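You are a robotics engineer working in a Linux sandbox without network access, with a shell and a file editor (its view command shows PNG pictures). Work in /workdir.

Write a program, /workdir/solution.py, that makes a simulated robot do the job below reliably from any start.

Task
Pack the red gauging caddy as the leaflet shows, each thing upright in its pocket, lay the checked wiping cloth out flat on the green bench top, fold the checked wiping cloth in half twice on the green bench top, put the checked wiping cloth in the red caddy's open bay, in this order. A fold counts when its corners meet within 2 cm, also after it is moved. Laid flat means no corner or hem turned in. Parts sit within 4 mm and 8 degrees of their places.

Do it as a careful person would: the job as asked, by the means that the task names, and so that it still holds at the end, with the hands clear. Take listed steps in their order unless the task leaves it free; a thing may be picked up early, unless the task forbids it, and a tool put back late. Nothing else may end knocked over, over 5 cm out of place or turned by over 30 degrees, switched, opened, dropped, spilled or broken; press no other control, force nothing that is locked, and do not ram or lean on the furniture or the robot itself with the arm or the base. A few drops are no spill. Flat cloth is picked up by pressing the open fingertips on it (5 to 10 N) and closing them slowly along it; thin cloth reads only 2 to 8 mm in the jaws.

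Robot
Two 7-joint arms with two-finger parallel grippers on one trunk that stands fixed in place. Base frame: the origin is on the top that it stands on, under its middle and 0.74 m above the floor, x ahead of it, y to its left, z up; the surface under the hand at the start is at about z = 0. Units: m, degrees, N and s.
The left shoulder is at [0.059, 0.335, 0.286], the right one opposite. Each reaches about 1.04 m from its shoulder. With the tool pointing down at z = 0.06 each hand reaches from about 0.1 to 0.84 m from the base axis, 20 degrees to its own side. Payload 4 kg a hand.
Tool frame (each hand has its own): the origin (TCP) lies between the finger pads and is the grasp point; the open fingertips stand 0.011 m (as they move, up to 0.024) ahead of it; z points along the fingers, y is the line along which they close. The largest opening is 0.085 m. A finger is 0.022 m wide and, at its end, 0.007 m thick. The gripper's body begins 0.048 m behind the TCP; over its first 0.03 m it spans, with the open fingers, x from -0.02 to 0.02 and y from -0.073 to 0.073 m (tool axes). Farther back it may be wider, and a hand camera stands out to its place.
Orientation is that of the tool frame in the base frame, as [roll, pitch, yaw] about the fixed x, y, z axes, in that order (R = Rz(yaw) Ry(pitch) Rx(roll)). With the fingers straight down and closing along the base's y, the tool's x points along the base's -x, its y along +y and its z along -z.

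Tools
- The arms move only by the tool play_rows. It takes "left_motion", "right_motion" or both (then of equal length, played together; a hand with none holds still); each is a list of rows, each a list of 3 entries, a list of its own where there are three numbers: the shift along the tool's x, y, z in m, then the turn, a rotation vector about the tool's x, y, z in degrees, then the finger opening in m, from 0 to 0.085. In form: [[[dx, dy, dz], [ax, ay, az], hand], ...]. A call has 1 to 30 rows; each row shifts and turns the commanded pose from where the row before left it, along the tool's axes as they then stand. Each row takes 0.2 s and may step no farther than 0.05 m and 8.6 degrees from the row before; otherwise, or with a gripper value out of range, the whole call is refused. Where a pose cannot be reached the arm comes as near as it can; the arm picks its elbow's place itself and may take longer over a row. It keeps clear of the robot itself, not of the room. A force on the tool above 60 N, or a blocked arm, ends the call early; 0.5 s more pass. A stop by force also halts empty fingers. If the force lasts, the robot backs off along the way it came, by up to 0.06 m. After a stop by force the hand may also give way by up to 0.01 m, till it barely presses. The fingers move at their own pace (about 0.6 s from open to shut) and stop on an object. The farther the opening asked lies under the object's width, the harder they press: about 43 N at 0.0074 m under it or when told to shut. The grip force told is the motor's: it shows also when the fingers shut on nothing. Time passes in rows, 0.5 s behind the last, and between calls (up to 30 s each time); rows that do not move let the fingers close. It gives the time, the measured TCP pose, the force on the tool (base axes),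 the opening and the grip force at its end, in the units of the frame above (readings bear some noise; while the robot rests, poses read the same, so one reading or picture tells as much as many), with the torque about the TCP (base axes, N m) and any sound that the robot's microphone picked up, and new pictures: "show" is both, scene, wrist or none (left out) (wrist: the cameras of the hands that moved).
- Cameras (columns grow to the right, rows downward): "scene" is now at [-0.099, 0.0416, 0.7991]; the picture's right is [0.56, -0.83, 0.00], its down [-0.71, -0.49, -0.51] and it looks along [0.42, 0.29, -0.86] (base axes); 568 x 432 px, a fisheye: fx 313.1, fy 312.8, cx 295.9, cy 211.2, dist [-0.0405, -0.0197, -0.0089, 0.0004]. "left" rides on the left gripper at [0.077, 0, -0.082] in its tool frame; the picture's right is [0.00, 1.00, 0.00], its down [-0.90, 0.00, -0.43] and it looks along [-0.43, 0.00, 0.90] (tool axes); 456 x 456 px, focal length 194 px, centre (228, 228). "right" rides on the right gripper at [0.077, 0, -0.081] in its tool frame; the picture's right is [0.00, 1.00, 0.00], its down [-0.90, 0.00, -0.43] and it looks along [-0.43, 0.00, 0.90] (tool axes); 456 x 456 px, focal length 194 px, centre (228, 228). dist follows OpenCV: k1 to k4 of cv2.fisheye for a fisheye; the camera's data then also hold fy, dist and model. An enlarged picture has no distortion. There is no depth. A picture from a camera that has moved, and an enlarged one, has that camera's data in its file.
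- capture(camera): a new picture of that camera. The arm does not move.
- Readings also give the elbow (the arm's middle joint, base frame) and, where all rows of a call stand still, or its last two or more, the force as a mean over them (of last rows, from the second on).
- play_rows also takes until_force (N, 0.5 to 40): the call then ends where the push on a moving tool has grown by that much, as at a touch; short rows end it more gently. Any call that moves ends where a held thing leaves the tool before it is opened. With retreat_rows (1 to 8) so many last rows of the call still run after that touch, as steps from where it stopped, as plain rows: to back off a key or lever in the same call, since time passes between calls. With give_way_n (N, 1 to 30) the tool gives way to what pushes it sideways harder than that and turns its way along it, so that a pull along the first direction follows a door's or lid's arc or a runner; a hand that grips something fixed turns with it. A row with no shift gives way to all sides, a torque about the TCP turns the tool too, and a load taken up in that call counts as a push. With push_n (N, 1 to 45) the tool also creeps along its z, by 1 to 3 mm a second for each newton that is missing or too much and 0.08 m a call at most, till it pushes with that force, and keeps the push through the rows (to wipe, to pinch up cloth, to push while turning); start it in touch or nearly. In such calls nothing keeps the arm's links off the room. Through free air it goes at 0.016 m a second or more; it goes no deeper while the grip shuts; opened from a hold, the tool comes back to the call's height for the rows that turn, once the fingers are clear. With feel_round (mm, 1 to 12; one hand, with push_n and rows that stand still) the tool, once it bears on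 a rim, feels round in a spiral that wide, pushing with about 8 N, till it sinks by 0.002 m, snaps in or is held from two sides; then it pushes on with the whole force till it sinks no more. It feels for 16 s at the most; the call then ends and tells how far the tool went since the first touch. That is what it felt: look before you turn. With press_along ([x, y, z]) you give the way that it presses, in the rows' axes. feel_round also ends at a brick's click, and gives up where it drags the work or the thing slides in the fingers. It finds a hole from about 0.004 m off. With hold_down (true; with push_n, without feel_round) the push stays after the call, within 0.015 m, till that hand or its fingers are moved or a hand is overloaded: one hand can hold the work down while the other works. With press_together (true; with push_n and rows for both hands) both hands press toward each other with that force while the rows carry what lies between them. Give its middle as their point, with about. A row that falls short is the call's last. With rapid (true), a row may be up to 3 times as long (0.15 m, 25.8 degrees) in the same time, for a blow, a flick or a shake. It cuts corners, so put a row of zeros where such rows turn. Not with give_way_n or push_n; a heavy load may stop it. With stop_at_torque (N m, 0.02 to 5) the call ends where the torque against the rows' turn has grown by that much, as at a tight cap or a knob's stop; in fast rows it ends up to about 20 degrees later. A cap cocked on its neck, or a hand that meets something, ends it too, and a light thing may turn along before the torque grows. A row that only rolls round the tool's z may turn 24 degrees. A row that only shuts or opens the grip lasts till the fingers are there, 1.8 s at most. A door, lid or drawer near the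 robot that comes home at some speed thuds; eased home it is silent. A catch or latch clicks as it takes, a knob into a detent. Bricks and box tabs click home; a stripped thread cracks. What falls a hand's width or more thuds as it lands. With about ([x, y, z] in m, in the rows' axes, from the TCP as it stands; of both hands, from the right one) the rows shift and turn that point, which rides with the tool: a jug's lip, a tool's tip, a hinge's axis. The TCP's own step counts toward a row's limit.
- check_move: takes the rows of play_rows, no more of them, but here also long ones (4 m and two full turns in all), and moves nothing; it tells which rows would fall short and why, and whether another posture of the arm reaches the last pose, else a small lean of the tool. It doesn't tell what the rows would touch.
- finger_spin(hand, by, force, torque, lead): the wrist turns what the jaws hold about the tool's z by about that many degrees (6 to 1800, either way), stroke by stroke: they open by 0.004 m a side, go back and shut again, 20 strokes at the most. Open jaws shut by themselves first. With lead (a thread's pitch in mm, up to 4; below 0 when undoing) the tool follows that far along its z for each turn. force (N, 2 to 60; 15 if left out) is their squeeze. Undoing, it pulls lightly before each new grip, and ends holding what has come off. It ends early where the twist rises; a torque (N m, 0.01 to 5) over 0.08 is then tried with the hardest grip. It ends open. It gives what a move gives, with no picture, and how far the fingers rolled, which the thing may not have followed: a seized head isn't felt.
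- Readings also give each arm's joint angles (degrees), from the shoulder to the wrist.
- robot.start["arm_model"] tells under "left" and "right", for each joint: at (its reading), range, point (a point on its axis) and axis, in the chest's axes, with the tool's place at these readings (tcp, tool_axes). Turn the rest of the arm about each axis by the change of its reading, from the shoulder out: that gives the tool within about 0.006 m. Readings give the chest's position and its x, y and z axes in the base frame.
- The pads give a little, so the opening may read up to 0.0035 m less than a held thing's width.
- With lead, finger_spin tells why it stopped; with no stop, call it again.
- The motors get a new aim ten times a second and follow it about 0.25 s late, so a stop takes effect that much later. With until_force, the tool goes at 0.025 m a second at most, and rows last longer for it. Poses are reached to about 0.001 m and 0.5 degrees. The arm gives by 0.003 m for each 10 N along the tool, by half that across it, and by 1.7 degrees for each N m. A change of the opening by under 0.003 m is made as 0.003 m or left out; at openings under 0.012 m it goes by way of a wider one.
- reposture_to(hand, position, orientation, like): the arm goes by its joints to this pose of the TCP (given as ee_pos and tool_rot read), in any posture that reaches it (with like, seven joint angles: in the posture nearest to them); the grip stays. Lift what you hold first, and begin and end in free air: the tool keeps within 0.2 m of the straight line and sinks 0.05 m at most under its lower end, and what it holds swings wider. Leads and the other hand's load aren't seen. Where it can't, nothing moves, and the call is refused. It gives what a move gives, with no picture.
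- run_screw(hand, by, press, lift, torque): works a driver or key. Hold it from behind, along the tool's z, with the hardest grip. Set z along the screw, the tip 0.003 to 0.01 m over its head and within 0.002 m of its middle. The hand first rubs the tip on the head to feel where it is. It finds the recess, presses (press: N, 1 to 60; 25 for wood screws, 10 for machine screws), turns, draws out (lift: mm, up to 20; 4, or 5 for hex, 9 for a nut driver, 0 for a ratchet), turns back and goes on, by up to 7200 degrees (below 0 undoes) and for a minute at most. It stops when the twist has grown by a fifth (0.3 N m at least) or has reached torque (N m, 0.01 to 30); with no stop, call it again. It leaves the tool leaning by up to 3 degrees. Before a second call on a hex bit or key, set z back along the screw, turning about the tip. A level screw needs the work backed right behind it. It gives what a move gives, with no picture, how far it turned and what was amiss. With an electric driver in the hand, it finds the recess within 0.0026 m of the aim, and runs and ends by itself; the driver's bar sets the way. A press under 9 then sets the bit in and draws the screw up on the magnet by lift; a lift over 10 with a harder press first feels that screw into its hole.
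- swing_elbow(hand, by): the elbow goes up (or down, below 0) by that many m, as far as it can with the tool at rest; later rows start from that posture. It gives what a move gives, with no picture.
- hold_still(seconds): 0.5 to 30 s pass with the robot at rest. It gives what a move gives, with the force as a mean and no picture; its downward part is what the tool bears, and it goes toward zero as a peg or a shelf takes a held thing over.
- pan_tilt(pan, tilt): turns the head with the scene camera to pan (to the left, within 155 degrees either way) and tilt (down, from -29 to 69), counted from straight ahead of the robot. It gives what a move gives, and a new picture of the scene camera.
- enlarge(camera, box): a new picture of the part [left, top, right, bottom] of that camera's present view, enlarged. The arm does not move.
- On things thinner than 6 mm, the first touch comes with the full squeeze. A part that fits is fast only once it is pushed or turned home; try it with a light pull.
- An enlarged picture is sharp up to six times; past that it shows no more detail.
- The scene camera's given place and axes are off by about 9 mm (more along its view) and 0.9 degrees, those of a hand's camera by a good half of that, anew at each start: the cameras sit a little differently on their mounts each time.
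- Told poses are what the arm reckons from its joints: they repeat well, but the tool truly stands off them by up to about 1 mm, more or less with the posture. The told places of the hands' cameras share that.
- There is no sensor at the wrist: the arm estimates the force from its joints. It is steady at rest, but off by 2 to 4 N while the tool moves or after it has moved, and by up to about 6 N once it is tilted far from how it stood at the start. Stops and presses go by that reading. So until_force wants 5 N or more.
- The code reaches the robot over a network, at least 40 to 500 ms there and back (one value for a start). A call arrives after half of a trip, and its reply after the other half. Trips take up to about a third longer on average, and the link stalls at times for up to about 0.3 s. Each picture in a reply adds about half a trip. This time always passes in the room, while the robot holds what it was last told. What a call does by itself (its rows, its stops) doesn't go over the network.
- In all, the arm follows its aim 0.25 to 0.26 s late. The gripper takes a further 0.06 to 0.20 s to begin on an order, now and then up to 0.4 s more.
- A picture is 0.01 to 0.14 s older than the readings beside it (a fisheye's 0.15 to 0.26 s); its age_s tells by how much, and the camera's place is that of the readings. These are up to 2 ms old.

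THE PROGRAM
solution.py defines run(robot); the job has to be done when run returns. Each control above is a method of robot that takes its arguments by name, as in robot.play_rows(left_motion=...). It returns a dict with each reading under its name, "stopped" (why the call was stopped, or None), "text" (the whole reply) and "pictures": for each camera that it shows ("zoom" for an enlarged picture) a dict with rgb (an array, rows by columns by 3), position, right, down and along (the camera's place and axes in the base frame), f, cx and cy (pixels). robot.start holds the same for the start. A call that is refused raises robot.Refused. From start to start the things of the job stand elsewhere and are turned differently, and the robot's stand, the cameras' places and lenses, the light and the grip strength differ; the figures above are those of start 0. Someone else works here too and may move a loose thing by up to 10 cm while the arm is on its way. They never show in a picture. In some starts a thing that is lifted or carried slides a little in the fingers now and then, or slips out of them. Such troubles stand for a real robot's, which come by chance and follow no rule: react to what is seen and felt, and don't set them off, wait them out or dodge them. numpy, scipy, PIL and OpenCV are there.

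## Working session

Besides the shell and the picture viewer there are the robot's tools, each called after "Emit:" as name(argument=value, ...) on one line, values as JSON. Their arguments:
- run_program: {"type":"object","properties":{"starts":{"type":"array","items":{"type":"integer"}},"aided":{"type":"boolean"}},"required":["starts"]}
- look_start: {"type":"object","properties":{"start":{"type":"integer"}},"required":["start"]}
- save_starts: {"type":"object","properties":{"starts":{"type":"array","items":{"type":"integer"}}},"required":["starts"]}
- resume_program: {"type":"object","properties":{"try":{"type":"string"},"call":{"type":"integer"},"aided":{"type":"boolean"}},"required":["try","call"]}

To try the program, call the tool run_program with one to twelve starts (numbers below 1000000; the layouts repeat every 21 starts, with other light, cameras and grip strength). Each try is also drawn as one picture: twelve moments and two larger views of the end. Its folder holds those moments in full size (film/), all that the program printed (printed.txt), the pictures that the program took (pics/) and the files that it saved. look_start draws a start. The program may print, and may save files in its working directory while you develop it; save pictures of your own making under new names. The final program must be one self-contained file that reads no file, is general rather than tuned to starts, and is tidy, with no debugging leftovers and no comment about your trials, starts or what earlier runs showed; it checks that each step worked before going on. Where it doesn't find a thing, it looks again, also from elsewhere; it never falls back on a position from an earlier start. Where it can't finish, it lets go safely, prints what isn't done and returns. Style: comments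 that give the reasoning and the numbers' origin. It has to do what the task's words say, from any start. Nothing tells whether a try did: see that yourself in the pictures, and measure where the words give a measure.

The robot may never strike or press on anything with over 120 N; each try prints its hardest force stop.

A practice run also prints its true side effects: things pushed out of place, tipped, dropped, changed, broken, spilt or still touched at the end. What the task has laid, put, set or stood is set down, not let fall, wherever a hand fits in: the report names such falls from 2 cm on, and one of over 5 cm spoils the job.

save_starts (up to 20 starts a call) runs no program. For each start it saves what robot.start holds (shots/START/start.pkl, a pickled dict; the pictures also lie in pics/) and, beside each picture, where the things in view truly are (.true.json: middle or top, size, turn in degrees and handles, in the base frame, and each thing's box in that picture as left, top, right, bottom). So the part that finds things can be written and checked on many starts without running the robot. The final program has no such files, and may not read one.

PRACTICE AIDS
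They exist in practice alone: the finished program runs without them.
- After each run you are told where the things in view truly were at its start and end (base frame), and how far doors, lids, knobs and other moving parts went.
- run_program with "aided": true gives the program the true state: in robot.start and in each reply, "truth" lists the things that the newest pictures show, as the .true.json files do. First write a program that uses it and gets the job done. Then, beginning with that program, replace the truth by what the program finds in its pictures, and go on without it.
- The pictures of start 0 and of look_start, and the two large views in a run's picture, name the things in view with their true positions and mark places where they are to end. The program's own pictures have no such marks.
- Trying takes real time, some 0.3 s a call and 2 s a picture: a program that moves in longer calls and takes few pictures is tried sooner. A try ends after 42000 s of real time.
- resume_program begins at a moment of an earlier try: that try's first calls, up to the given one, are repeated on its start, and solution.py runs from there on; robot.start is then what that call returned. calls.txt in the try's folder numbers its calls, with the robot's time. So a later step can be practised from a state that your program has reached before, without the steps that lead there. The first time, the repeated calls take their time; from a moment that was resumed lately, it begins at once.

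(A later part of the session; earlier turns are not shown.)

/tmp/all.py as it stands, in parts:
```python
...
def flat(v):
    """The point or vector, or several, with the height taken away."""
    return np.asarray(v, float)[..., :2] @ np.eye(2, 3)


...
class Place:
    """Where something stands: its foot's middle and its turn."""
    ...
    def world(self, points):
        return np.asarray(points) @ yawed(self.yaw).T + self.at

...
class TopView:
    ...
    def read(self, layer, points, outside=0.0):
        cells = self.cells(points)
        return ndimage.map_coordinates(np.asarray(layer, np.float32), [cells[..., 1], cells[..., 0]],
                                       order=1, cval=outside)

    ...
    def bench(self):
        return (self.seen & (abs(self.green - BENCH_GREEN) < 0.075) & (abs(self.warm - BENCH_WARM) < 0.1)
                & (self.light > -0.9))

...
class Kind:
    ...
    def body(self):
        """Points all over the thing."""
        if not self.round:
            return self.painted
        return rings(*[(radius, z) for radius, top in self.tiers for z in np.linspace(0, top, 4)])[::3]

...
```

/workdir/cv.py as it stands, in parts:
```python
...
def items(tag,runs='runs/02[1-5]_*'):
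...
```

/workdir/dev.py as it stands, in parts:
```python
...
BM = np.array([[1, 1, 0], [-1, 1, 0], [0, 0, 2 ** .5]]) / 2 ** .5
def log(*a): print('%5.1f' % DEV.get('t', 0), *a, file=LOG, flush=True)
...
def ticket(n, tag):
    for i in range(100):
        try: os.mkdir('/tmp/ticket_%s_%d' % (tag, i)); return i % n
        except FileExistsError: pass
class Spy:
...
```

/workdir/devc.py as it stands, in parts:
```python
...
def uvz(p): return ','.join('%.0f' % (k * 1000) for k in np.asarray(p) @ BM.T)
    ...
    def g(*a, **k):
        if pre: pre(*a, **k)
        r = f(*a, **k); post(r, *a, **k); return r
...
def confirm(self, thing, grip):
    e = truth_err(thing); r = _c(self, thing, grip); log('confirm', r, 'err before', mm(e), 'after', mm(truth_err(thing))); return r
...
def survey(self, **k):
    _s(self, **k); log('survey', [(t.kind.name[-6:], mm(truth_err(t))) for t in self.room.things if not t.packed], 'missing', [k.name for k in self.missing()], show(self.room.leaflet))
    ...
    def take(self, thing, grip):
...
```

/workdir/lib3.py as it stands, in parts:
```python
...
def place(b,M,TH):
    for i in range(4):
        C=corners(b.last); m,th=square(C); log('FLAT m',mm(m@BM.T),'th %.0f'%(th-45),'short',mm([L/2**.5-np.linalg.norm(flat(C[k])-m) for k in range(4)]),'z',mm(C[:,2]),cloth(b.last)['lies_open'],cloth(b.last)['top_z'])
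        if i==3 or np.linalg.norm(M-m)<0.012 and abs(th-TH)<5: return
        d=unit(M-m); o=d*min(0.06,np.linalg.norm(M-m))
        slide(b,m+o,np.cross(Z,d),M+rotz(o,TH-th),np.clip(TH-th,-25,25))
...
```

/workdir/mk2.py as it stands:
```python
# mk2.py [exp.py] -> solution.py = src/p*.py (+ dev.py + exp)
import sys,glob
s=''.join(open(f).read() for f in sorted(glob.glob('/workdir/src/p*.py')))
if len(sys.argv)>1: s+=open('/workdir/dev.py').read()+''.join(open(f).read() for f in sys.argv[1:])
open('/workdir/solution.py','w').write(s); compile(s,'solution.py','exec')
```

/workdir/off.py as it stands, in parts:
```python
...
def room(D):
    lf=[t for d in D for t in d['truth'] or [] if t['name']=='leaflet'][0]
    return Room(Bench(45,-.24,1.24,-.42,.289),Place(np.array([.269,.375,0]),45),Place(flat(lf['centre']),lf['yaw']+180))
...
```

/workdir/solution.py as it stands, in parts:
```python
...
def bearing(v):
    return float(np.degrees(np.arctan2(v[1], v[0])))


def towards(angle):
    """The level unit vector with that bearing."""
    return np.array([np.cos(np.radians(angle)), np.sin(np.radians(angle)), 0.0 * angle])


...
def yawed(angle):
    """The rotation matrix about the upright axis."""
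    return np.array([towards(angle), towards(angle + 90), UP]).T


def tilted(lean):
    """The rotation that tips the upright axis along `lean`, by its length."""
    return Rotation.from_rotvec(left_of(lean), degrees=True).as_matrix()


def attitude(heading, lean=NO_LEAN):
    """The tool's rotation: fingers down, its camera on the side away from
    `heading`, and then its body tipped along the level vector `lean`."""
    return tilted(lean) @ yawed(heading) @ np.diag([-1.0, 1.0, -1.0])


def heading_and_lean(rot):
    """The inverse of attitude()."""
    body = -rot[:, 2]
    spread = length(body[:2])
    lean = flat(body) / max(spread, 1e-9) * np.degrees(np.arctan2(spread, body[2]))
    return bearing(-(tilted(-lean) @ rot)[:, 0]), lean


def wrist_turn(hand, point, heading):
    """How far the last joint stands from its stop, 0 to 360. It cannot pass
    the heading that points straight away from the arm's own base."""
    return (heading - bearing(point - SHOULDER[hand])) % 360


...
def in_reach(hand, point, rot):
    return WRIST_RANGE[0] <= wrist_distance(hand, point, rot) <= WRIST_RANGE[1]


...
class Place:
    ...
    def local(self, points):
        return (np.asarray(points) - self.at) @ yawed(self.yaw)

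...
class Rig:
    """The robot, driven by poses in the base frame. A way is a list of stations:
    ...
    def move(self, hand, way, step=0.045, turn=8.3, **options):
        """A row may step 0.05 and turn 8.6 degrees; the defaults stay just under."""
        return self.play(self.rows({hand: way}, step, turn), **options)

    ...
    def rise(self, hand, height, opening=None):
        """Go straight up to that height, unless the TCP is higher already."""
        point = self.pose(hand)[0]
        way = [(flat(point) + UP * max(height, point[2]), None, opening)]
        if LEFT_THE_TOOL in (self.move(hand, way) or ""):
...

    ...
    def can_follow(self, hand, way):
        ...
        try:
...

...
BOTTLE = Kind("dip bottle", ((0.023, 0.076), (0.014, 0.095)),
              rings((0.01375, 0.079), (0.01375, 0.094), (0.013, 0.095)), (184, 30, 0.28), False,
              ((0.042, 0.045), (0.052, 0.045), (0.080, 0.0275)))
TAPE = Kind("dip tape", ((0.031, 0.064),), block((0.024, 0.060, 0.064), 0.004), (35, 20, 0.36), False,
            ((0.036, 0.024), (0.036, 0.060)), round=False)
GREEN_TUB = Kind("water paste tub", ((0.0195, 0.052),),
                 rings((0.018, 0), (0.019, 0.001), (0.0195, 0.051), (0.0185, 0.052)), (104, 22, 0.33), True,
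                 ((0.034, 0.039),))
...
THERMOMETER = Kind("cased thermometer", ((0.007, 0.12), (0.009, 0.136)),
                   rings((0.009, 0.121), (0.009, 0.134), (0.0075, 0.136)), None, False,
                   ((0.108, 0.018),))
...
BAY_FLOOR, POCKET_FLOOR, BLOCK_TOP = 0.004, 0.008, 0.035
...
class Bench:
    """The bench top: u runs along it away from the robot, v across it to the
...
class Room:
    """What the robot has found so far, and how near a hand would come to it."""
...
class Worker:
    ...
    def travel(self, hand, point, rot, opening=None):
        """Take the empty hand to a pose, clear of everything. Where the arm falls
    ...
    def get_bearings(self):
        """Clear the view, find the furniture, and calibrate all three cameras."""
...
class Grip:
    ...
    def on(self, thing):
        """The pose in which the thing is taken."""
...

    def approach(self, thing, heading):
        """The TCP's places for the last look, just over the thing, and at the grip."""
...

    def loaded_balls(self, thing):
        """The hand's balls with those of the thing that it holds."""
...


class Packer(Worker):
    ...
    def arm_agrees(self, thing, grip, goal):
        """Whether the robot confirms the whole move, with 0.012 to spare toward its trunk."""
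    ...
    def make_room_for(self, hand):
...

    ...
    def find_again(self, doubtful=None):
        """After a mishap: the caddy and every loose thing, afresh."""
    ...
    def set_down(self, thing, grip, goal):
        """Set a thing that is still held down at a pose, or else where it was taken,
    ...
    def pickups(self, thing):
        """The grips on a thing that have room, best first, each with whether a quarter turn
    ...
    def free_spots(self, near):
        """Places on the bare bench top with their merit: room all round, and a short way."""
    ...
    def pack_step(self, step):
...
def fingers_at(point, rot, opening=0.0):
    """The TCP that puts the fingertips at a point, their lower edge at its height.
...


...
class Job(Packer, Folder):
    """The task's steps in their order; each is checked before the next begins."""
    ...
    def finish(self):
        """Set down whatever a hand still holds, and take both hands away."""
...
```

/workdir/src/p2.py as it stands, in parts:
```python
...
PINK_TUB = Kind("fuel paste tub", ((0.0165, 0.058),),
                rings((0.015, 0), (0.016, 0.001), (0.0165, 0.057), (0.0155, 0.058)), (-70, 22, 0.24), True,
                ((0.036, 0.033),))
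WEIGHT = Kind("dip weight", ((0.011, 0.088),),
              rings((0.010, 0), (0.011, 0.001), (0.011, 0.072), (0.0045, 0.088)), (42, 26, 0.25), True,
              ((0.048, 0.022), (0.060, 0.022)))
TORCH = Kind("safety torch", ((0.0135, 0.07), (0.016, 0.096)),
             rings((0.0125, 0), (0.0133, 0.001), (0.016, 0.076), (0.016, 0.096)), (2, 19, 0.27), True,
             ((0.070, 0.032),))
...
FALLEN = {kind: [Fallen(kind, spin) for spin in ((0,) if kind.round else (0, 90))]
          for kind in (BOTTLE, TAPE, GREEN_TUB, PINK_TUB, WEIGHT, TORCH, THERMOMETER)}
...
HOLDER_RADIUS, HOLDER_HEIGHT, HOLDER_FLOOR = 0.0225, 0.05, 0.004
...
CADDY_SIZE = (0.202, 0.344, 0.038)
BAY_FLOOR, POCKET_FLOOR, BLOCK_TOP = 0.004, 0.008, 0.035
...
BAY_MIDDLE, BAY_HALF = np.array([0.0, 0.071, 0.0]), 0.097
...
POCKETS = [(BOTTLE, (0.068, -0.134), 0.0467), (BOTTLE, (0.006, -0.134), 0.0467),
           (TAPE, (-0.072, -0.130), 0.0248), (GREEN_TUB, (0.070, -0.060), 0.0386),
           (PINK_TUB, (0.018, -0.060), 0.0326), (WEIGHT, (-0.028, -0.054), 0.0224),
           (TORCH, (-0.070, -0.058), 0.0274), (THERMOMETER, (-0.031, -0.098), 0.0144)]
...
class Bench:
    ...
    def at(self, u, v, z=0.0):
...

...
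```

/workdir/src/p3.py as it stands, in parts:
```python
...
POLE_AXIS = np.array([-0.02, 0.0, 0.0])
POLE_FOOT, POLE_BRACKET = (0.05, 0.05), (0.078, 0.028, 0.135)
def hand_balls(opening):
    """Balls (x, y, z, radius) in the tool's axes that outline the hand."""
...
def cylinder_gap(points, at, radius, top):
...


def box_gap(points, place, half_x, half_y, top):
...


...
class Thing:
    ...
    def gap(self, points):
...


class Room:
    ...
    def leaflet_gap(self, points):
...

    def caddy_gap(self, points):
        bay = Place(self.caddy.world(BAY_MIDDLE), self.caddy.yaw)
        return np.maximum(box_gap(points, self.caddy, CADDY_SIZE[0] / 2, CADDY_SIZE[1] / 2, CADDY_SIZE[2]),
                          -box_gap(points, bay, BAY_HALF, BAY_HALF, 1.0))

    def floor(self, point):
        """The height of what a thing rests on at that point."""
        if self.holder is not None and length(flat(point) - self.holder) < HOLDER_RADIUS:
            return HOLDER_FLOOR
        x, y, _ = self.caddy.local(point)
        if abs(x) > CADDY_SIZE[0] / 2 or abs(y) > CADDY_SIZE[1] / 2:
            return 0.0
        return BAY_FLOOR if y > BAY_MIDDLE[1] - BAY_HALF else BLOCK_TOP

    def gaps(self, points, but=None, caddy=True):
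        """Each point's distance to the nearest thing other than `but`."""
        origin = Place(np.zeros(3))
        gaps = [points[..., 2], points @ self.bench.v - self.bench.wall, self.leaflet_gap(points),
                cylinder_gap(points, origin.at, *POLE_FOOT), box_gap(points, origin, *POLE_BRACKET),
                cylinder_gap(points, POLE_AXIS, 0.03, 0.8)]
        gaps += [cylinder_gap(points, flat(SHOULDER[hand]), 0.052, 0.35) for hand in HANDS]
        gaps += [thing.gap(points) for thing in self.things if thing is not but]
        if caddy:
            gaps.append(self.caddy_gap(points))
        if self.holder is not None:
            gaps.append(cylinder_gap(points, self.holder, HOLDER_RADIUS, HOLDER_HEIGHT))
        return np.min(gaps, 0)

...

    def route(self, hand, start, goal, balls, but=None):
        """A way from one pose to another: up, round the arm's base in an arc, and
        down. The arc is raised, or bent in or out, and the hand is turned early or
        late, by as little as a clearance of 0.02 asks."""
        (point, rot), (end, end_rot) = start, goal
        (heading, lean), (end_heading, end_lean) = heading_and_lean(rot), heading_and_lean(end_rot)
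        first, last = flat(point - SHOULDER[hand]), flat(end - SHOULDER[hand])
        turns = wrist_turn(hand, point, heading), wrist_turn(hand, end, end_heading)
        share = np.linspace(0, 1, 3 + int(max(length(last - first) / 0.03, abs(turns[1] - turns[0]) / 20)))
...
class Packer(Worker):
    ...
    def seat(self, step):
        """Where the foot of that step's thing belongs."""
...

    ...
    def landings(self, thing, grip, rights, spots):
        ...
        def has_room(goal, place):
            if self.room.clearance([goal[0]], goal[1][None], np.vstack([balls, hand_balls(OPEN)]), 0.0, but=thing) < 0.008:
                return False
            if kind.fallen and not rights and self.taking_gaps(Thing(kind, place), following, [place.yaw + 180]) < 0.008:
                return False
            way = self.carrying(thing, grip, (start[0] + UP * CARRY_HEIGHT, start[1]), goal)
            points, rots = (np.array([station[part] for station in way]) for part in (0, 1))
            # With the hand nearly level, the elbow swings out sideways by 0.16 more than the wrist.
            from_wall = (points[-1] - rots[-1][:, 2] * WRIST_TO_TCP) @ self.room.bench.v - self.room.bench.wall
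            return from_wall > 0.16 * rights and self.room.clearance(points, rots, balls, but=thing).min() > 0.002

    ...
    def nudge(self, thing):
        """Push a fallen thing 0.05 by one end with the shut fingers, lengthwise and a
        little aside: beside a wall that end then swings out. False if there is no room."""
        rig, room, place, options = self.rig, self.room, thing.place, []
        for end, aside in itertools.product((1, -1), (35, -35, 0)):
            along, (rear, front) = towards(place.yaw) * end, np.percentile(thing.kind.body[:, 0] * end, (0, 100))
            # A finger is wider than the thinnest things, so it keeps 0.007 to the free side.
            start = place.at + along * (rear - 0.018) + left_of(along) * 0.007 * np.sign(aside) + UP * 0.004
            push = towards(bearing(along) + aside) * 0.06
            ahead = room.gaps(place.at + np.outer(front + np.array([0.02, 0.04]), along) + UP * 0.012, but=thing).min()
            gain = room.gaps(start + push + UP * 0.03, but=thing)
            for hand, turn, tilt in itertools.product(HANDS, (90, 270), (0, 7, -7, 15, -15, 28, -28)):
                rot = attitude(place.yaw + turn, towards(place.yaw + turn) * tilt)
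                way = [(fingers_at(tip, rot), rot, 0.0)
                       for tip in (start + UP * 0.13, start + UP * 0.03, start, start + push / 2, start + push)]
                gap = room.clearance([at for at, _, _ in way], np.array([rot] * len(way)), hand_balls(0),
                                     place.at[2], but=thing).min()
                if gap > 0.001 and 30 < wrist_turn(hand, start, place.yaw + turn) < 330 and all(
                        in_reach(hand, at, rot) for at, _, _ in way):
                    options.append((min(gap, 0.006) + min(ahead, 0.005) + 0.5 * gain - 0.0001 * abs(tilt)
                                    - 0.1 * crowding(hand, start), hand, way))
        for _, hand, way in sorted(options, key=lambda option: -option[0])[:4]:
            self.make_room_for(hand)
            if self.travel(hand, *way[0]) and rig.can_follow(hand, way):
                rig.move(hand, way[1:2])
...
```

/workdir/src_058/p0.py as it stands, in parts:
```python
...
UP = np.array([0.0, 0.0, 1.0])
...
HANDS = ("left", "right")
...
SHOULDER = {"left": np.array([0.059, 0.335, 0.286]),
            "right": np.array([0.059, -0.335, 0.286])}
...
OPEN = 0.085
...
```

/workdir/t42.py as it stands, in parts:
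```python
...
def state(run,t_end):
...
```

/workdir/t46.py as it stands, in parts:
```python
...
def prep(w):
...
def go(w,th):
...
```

```bash
cd /workdir && cat > /tmp/ed.py <<'E'
p='/workdir/src/p3.py'; s=open(p).read()
def rep(a,b,n=1):
    global s
    assert s.count(a)==n,(s.count(a),a)
    s=s.replace(a,b)
a=s.index('    def caddy_gap('); b=s.index('    def floor(')
s=s[:a]+'''    def caddy_gap(self, points, in_bay=False):
        """The caddy counts as solid, and from within its bay all round it does, so
        that the jaws never get astride one of its thin walls."""
        if in_bay:
            bay = Place(self.caddy.world(BAY_MIDDLE), self.caddy.yaw)
            return np.maximum(points[..., 2] - CADDY_SIZE[2], -box_gap(points, bay, BAY_HALF, BAY_HALF, 1.0))
        return box_gap(points, self.caddy, CADDY_SIZE[0] / 2, CADDY_SIZE[1] / 2, CADDY_SIZE[2])

'''+s[b:]
a=s.index('    def gaps('); b=s.index('    def route(')
s=s[:a]+'''    def gaps(self, points, but=None, caddy=True, floor=-1.0):
        """Each point's distance to the nearest thing other than `but`. Fingertips and loads
        are meant to go down to the height `floor`, so their nearness to that does not count."""
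        points = np.maximum(points, [-np.inf, -np.inf, floor + 0.012])
        origin = Place(np.zeros(3))
        gaps = [points[..., 2], points @ self.bench.v - self.bench.wall, self.leaflet_gap(points),
                cylinder_gap(points, origin.at, *POLE_FOOT), box_gap(points, origin, *POLE_BRACKET),
                cylinder_gap(points, POLE_AXIS, 0.03, 0.8)]
        gaps += [cylinder_gap(points, flat(SHOULDER[hand]), 0.052, 0.35) for hand in HANDS]
        gaps += [thing.gap(points) for thing in self.things if thing is not but]
        if caddy:
            gaps.append(self.caddy_gap(points, in_bay=floor == BAY_FLOOR))
        if self.holder is not None:
            gaps.append(cylinder_gap(points, self.holder, HOLDER_RADIUS, HOLDER_HEIGHT))
        return np.min(gaps, 0)

    def clearance(self, points, rots, balls, **options):
        """The least gap of these balls, for each of the tool's poses."""
        middles = np.asarray(points)[:, None] + balls[:, :3] @ np.swapaxes(rots, 1, 2)
        return (self.gaps(middles, **options) - balls[:, 3]).min(1)

'''+s[b:]
rep('''np.vstack([balls, hand_balls(OPEN)]), 0.0, but=thing) < 0.008:''','''np.vstack([balls, hand_balls(OPEN)]), but=thing, floor=0) < 0.008:''')
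rep('''        rig, room, place, options = self.rig, self.room, thing.place, []
''','''        rig, room, place, options = self.rig, self.room, thing.place, []
        beside = dict(but=thing, floor=place.at[2])
''')
rep('''along) + UP * 0.012, but=thing).min()''','''along), **beside).min()''')
rep('''room.gaps(start + push + UP * 0.03, but=thing)''','''room.gaps(start + push + UP * 0.03, **beside)''')
rep('''                gap = room.clearance([at for at, _, _ in way], np.array([rot] * len(way)), hand_balls(0),
                                     place.at[2], but=thing).min()''','''                gap = room.clearance([at for at, _, _ in way], np.array([rot] * len(way)), hand_balls(0), **beside).min()''')
open(p,'w').write(s)
E
python /tmp/ed.py && cat >> t46.py <<'E'
    for kind in (PINK_TUB,WEIGHT,TORCH):
        step=[p[0] for p in POCKETS].index(kind)
        for u,v,yaw,z in ((.455,.14,20,.004),(.358,.12,135,.004),(.552,.12,135,.004),(.455,.05,45,.004),(.4,0.02,45,.035)):
            w,D=state('058_start174',60); R=w.room; R.things=[Thing(k,Place(w.seat(i),45),True) for i,(k,_,_) in enumerate(POCKETS) if i<step]
            f=FALLEN[kind][0]; r=f.body[:,1].max(); u+=r*(u==.358)-r*(u==.552); v+=r*(v==.05)
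            th=Thing(f,Place(np.array([u,v,z])@BM,yaw)); th.place.at[2]=z; R.things.append(th); print(kind.name,'%.3f %.3f'%(u,v),go(w,th))
E
python t46.py
```

```text
058_start174 fuel paste tub relocate fuel paste tub/F left w58 tilt7 sh-3 (0.7s)
058_start168 dip weight relocate dip weight/F right w22 tilt-7 sh-37 (0.5s)
058_start175 dip weight relocate dip weight/F left w22 tilt0 sh0 (0.5s)
dip bottle -0.05 nudge left from uv [ 324. -120.   28.] by [-34.  49.   0.] (0.3s)
dip bottle 0.05 nudge right from uv [324. -20.  28.] by [-34.  49.   0.] (0.3s)
dip bottle 0.16 GIVEUP (0.3s)
dip tape -0.05 relocate dip tape/F left w64 tilt7 sh-3 (0.5s)
dip tape 0.05 relocate dip tape/F right w64 tilt0 sh-3 (0.5s)
dip tape 0.16 GIVEUP (0.5s)
water paste tub -0.05 relocate water paste tub/F left w52 tilt0 sh-3 (0.5s)
water paste tub 0.05 relocate water paste tub/F right w52 tilt0 sh-3 (0.5s)
water paste tub 0.16 GIVEUP (0.6s)
fuel paste tub -0.05 relocate fuel paste tub/F left w58 tilt0 sh-3 (0.5s)
fuel paste tub 0.05 relocate fuel paste tub/F right w58 tilt0 sh-3 (0.5s)
fuel paste tub 0.16 GIVEUP (0.6s)
dip weight -0.05 nudge left from uv [ 336. -116.   28.] by [-34.  49.   0.] (0.5s)
dip weight 0.05 nudge right from uv [336. -16.  28.] by [-34.  49.   0.] (0.5s)
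dip weight 0.16 GIVEUP (0.5s)
safety torch -0.05 nudge left from uv [ 331. -121.   28.] by [-34.  49.   0.] (0.5s)
safety torch 0.05 nudge right from uv [328. -21.  29.] by [-34.  49.   0.] (0.6s)
safety torch 0.16 GIVEUP (0.5s)
cased thermometer -0.05 nudge left from uv [ 338. -143.   28.] by [-34.  49.   0.] (0.6s)
cased thermometer 0.05 nudge right from uv [332. -43.  30.] by [-34.  49.   0.] (0.6s)
cased thermometer 0.16 GIVEUP (0.6s)
fuel paste tub 0.455 0.140 relocate fuel paste tub/F left w33 tilt-15 sh0 (0.5s)
fuel paste tub 0.374 0.120 relocate fuel paste tub/F left w58 tilt-28 sh-3 (0.5s)
fuel paste tub 0.536 0.120 relocate fuel paste tub/F left w58 tilt0 sh-3 (0.6s)
fuel paste tub 0.455 0.067 relocate fuel paste tub/F left w58 tilt15 sh-3 (0.6s)
fuel paste tub 0.400 0.020 relocate fuel paste tub/F left w33 tilt-15 sh0 (0.6s)
dip weight 0.455 0.140 relocate dip weight/F left w22 tilt-15 sh0 (0.5s)
dip weight 0.369 0.120 GIVEUP (0.5s)
dip weight 0.541 0.120 nudge left from uv [537. 178.  33.] by [-34. -49.   0.] (0.5s)
dip weight 0.455 0.061 nudge right from uv [389.  62.  34.] by [49. 34.  0.] (0.5s)
dip weight 0.400 0.020 relocate dip weight/F left w22 tilt-15 sh0 (0.6s)
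safety torch 0.455 0.140 relocate safety torch/F left w27 tilt-15 sh0 (0.5s)
safety torch 0.374 0.120 nudge left from uv [392. 181.  34.] by [ 34. -49.   0.] (0.6s)
safety torch 0.536 0.120 nudge left from uv [532. 181.  33.] by [-34. -49.   0.] (0.6s)
safety torch 0.455 0.066 nudge right from uv [384.  67.  34.] by [49. 34.  0.] (0.6s)
safety torch 0.400 0.020 relocate safety torch/F right w27 tilt0 sh0 (0.5s)
```

```bash
cd /workdir && cat > x9.py <<'E'
def uvp(u, v, z=0): p = np.array([u, v, 0]) @ BM; p[2] = z; return p
def lay(w, kind, places, lying=True):
    room, rig = w.room, w.rig
    thing = next((t for t in room.things if t.kind is kind and not t.packed), None); f = FALLEN[kind][-1]; T = tilted(towards(0) * 90)
    if thing is None: return None
    P = [g for g, _ in w.pickups(thing) if not lying or abs(g.tilt) >= 40]
    for place, grip, flip in itertools.product(places, P, (0, 180)):
        start = grip.on(thing); yaw = grip.taking + flip
        point, rot = (start[0] - thing.place.at) @ yawed(yaw), yawed(-yaw) @ start[1]
        if lying: point, rot = T @ point + f.foot, T @ rot
        goal = place.world(point) + UP * .003, yawed(place.yaw) @ rot
        if not (rot[2, 2] < -.55 and all(in_reach(grip.hand, goal[0] + UP * z, goal[1]) for z in (0, .11)) and 50 < wrist_turn(grip.hand, goal[0], heading_and_lean(goal[1])[0]) < 310): continue
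        if room.clearance([goal[0]], goal[1][None], np.vstack([grip.loaded_balls(thing), hand_balls(grip.opening)]), but=thing, floor=place.at[2]) < .002: continue
        w.make_room_for(grip.hand)
        if not w.arm_agrees(thing, grip, goal): continue
        (look, _, _), r = grip.approach(thing, grip.taking)
        if w.travel(grip.hand, look, r, OPEN) and w.confirm(thing, grip) and w.take(thing, grip):
            w.set_down(thing, grip, goal); rig.rise(grip.hand, .22); thing.kind, thing.place = (f if lying else kind), place; log('LAID', kind.name, uvz(place.at), place.yaw); return thing
        w.find_again(thing); break
    log('NOT LAID', kind.name)
def shove(w, thing, way, by):
    r = thing.kind.body[:, 1].max(); a = thing.place.at - way * (r + .02) + UP * .004; b = thing.place.at - way * (r + .009 - by) + UP * .004
    for hand, turn, tilt in itertools.product(HANDS, (90, 270), (0, 15, -15, 28, -28)):
        rot = attitude(bearing(way) + turn, towards(bearing(way) + turn) * tilt); W = [(fingers_at(p, rot), rot, 0.0) for p in (a + UP * .13, a, b, a, a + UP * .13)]
        if all(in_reach(hand, x[0], rot) for x in W) and 40 < wrist_turn(hand, a, bearing(way) + turn) < 320 and w.room.clearance([x[0] for x in W], np.array([rot] * 5), hand_balls(0), but=thing, floor=thing.place.at[2]).min() > .002:
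            w.make_room_for(hand)
            if w.travel(hand, *W[0]) and w.rig.can_follow(hand, W): w.rig.move(hand, W[1:2], step=.025); w.rig.move(hand, W[2:3], step=.002); w.rig.move(hand, W[3:], step=.025); log('SHOVED'); return
    log('NOT SHOVED')
def sabotage(w, kind, mode):
    r = FALLEN[kind][-1].body[:, 1].max(); thing = None
    if mode in ('wall', 'hemmed'):
        thing = lay(w, kind, [Place(uvp(.354 - r - .028, v), y) for v in (-.03, -.06, 0, -.09, .03) for y in (135, 315)])
        if thing: shove(w, thing, towards(45), .028); thing.place.at += towards(45) * .028
        if thing and mode == 'hemmed':
            u, v, _ = thing.place.at @ BM.T
            for k, dv in ((WEIGHT, -.035), (TORCH, .035)): lay(w, k, [Place(uvp(u - r - k.tiers[0][0] - d, v + dv), y) for d in (.002, .008, .016) for y in range(0, 360, 45)], False)
    elif mode == 'bay': thing = lay(w, kind, [Place(uvp(.46, .14, BAY_FLOOR), y) for y in range(20, 360, 45)])
    elif mode == 'baywall':
        thing = lay(w, kind, [Place(uvp(.552 - r - .028, v, BAY_FLOOR), y) for v in (.14, .11, .17) for y in (135, 315)])
        if thing: shove(w, thing, towards(45), .028)
    elif mode == 'block': thing = lay(w, kind, [Place(uvp(u, v, BLOCK_TOP), y) for u, v in ((.45, .036), (.41, .036), (.49, .036), (.41, .0), (.44, -.02)) for y in (45, 225, 135, 315)])
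    elif mode == 'stand': thing = lay(w, kind, [Place(s, y) for s, _ in w.free_spots(uvp(.2, -.1))[:8] for y in range(0, 360, 60)], False)
    elif mode == 'onblock': thing = lay(w, kind, [Place(uvp(u, v, BLOCK_TOP), y) for u, v in ((.45, .03), (.405, .035)) for y in range(0, 360, 60)], False)
    elif mode == 'leaflet':
        L = w.room.leaflet; thing = lay(w, kind, [Place(L.world([x, .0965 + r + d, 0]), L.yaw + y) for d in (.03, .045, .06) for x in (-.18, -.15, -.12) for y in (0, 180)])
        if thing: shove(w, thing, -towards(L.yaw + 90), L.local(thing.place.at)[1] - .0965 - r - .004)
    w.find_again(thing)
def run(robot):
    v = ticket(12, 'x59'); B, T, G, P, W, L, H = BOTTLE, TAPE, GREEN_TUB, PINK_TUB, WEIGHT, TORCH, THERMOMETER
    todo = [{W: 'wall', B: 'block'}, {W: 'wall', H: 'stand'}, {L: 'wall', T: 'block'}, {B: 'wall', W: 'bay'}, {H: 'wall', G: 'bay'}, {P: 'wall', L: 'block'}, {T: 'wall', W: 'block'},
            {P: 'hemmed', B: 'onblock'}, {L: 'baywall', G: 'wall'}, {W: 'leaflet', H: 'bay'}, {G: 'hemmed', H: 'stand'}, {L: 'leaflet', B: 'bay'}][v]; log('VAR', v, [(k.name, m) for k, m in todo.items()])
    rig = DEV['rig'] = Rig(Spy(robot)); w = DEV['worker'] = Job(rig)
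    try:
        w.get_bearings(); w.survey(first=True)
        for step, (kind, _, _) in enumerate(POCKETS):
            if kind in todo: sabotage(w, kind, todo.pop(kind))
            w.pack_step(step)
        log('PACKED')
    except GiveUp as e: log('PACKFAIL', e)
    except Exception: log(traceback.format_exc())
    w.finish(); log('real', time.time() - T0)
E
python mk2.py devc.py x9.py && cat > t47.py <<'E'
# planning-only check of the sabotage code
import os,sys
os.makedirs('/tmp/fk',exist_ok=True); from t46 import *
src=open('/workdir/solution.py').read(); stt=state; os.chdir('/workdir'); w0,D=stt('058_start174',60); os.chdir('/tmp/fk'); G={}; exec(src,G); globals().update(G)
G['log']=lambda *a:print('   ',*a) if 'LAID' in str(a[0]) or 'SHOV' in str(a[0]) else None
KN={k.name:k for k in FALLEN}
for kind,mode in ((WEIGHT,'wall'),(BOTTLE,'block'),(THERMOMETER,'stand'),(TORCH,'wall'),(TAPE,'block'),(BOTTLE,'wall'),(WEIGHT,'bay'),(THERMOMETER,'wall'),(PINK_TUB,'hemmed'),(BOTTLE,'onblock'),(TORCH,'baywall'),(WEIGHT,'leaflet'),(TORCH,'block'),(WEIGHT,'block'),(THERMOMETER,'bay')):
    w=Job.__new__(Job); r=w0.room; w.room=Room(Bench(45,-.24,1.24,-.42,.289),Place(r.caddy.at,45),Place(r.leaflet.at,r.leaflet.yaw)); w.room.holder=r.holder; step=[p[0] for p in POCKETS].index(kind)
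    loose=[Thing(KN[t.kind.name],Place(t.place.at.copy(),t.place.yaw)) for t in r.things]
    for i in range(step): t=next(t for t in loose if t.kind is POCKETS[i][0] and not t.packed); t.place=Place(w.seat(i),45); t.packed=True
    w.room.things=loose; prep(w); w.find_again=lambda *a:None; w.confirm=w.take=lambda *a:True; w.set_down=lambda *a:None; w.rig.last={}
    print(kind.name,mode); sabotage(w,kind,mode)
E
python t47.py
```

```text
dip weight wall
    NOT LAID dip weight
dip bottle block
    LAID dip bottle 450,36,35 45
cased thermometer stand
    LAID cased thermometer 185,-114,0 0
safety torch wall
    NOT LAID safety torch
dip tape block
    LAID dip tape 450,36,35 45
dip bottle wall
    NOT LAID dip bottle
dip weight bay
    LAID dip weight 460,140,4 110
cased thermometer wall
    NOT LAID cased thermometer
fuel paste tub hemmed
    NOT LAID fuel paste tub
dip bottle onblock
    LAID dip bottle 450,30,35 0
safety torch baywall
    LAID safety torch 508,140,4 135
    SHOVED
dip weight leaflet
    LAID dip weight 304,-133,0 226.0
    SHOVED
safety torch block
    NOT LAID safety torch
dip weight block
    NOT LAID dip weight
cased thermometer bay
    LAID cased thermometer 460,140,4 110
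```

```bash
cd /workdir; wc -l src/*.py; cat src/x9.py 2>/dev/null || cat x9.py
```

```text
   337 src/p0.py
   164 src/p1.py
   395 src/p2.py
   878 src/p3.py
   181 src/p4.py
   190 src/p5.py
   257 src/p6.py
    50 src/p9.py
  2452 total
def uvp(u, v, z=0): p = np.array([u, v, 0]) @ BM; p[2] = z; return p
def lay(w, kind, places, lying=True):
    room, rig = w.room, w.rig
    thing = next((t for t in room.things if t.kind is kind and not t.packed), None); f = FALLEN[kind][-1]; T = tilted(towards(0) * 90)
    if thing is None: return None
    P = [g for g, _ in w.pickups(thing) if not lying or abs(g.tilt) >= 40]
    for place, grip, flip in itertools.product(places, P, (0, 180)):
        start = grip.on(thing); yaw = grip.taking + flip
        point, rot = (start[0] - thing.place.at) @ yawed(yaw), yawed(-yaw) @ start[1]
        if lying: point, rot = T @ point + f.foot, T @ rot
        goal = place.world(point) + UP * .003, yawed(place.yaw) @ rot
        if not (rot[2, 2] < -.55 and all(in_reach(grip.hand, goal[0] + UP * z, goal[1]) for z in (0, .11)) and 50 < wrist_turn(grip.hand, goal[0], heading_and_lean(goal[1])[0]) < 310): continue
        if room.clearance([goal[0]], goal[1][None], np.vstack([grip.loaded_balls(thing), hand_balls(grip.opening)]), but=thing, floor=place.at[2]) < .002: continue
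        w.make_room_for(grip.hand)
        if not w.arm_agrees(thing, grip, goal): continue
        (look, _, _), r = grip.approach(thing, grip.taking)
        if w.travel(grip.hand, look, r, OPEN) and w.confirm(thing, grip) and w.take(thing, grip):
            w.set_down(thing, grip, goal); rig.rise(grip.hand, .22); thing.kind, thing.place = (f if lying else kind), place; log('LAID', kind.name, uvz(place.at), place.yaw); return thing
        w.find_again(thing); break
    log('NOT LAID', kind.name)
def shove(w, thing, way, by):
    r = thing.kind.body[:, 1].max(); a = thing.place.at - way * (r + .02) + UP * .004; b = thing.place.at - way * (r + .009 - by) + UP * .004
    for hand, turn, tilt in itertools.product(HANDS, (90, 270), (0, 15, -15, 28, -28)):
        rot = attitude(bearing(way) + turn, towards(bearing(way) + turn) * tilt); W = [(fingers_at(p, rot), rot, 0.0) for p in (a + UP * .13, a, b, a, a + UP * .13)]
        if all(in_reach(hand, x[0], rot) for x in W) and 40 < wrist_turn(hand, a, bearing(way) + turn) < 320 and w.room.clearance([x[0] for x in W], np.array([rot] * 5), hand_balls(0), but=thing, floor=thing.place.at[2]).min() > .002:
            w.make_room_for(hand)
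            if w.travel(hand, *W[0]) and w.rig.can_follow(hand, W): w.rig.move(hand, W[1:2], step=.025); w.rig.move(hand, W[2:3], step=.002); w.rig.move(hand, W[3:], step=.025); log('SHOVED'); return
    log('NOT SHOVED')
def sabotage(w, kind, mode):
    r = FALLEN[kind][-1].body[:, 1].max(); thing = None
    if mode in ('wall', 'hemmed'):
        thing = lay(w, kind, [Place(uvp(.354 - r - .028, v), y) for v in (-.03, -.06, 0, -.09, .03) for y in (135, 315)])
        if thing: shove(w, thing, towards(45), .028); thing.place.at += towards(45) * .028
        if thing and mode == 'hemmed':
            u, v, _ = thing.place.at @ BM.T
            for k, dv in ((WEIGHT, -.035), (TORCH, .035)): lay(w, k, [Place(uvp(u - r - k.tiers[0][0] - d, v + dv), y) for d in (.002, .008, .016) for y in range(0, 360, 45)], False)
    elif mode == 'bay': thing = lay(w, kind, [Place(uvp(.46, .14, BAY_FLOOR), y) for y in range(20, 360, 45)])
    elif mode == 'baywall':
        thing = lay(w, kind, [Place(uvp(.552 - r - .028, v, BAY_FLOOR), y) for v in (.14, .11, .17) for y in (135, 315)])
        if thing: shove(w, thing, towards(45), .028)
    elif mode == 'block': thing = lay(w, kind, [Place(uvp(u, v, BLOCK_TOP), y) for u, v in ((.45, .036), (.41, .036), (.49, .036), (.41, .0), (.44, -.02)) for y in (45, 225, 135, 315)])
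    elif mode == 'stand': thing = lay(w, kind, [Place(s, y) for s, _ in w.free_spots(uvp(.2, -.1))[:8] for y in range(0, 360, 60)], False)
    elif mode == 'onblock': thing = lay(w, kind, [Place(uvp(u, v, BLOCK_TOP), y) for u, v in ((.45, .03), (.405, .035)) for y in range(0, 360, 60)], False)
    elif mode == 'leaflet':
        L = w.room.leaflet; thing = lay(w, kind, [Place(L.world([x, .0965 + r + d, 0]), L.yaw + y) for d in (.03, .045, .06) for x in (-.18, -.15, -.12) for y in (0, 180)])
        if thing: shove(w, thing, -towards(L.yaw + 90), L.local(thing.place.at)[1] - .0965 - r - .004)
    w.find_again(thing)
def run(robot):
    v = ticket(12, 'x59'); B, T, G, P, W, L, H = BOTTLE, TAPE, GREEN_TUB, PINK_TUB, WEIGHT, TORCH, THERMOMETER
    todo = [{W: 'wall', B: 'block'}, {W: 'wall', H: 'stand'}, {L: 'wall', T: 'block'}, {B: 'wall', W: 'bay'}, {H: 'wall', G: 'bay'}, {P: 'wall', L: 'block'}, {T: 'wall', W: 'block'},
            {P: 'hemmed', B: 'onblock'}, {L: 'baywall', G: 'wall'}, {W: 'leaflet', H: 'bay'}, {G: 'hemmed', H: 'stand'}, {L: 'leaflet', B: 'bay'}][v]; log('VAR', v, [(k.name, m) for k, m in todo.items()])
    rig = DEV['rig'] = Rig(Spy(robot)); w = DEV['worker'] = Job(rig)
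    try:
        w.get_bearings(); w.survey(first=True)
        for step, (kind, _, _) in enumerate(POCKETS):
            if kind in todo: sabotage(w, kind, todo.pop(kind))
            w.pack_step(step)
        log('PACKED')
    except GiveUp as e: log('PACKFAIL', e)
    except Exception: log(traceback.format_exc())
    w.finish(); log('real', time.time() - T0)
```

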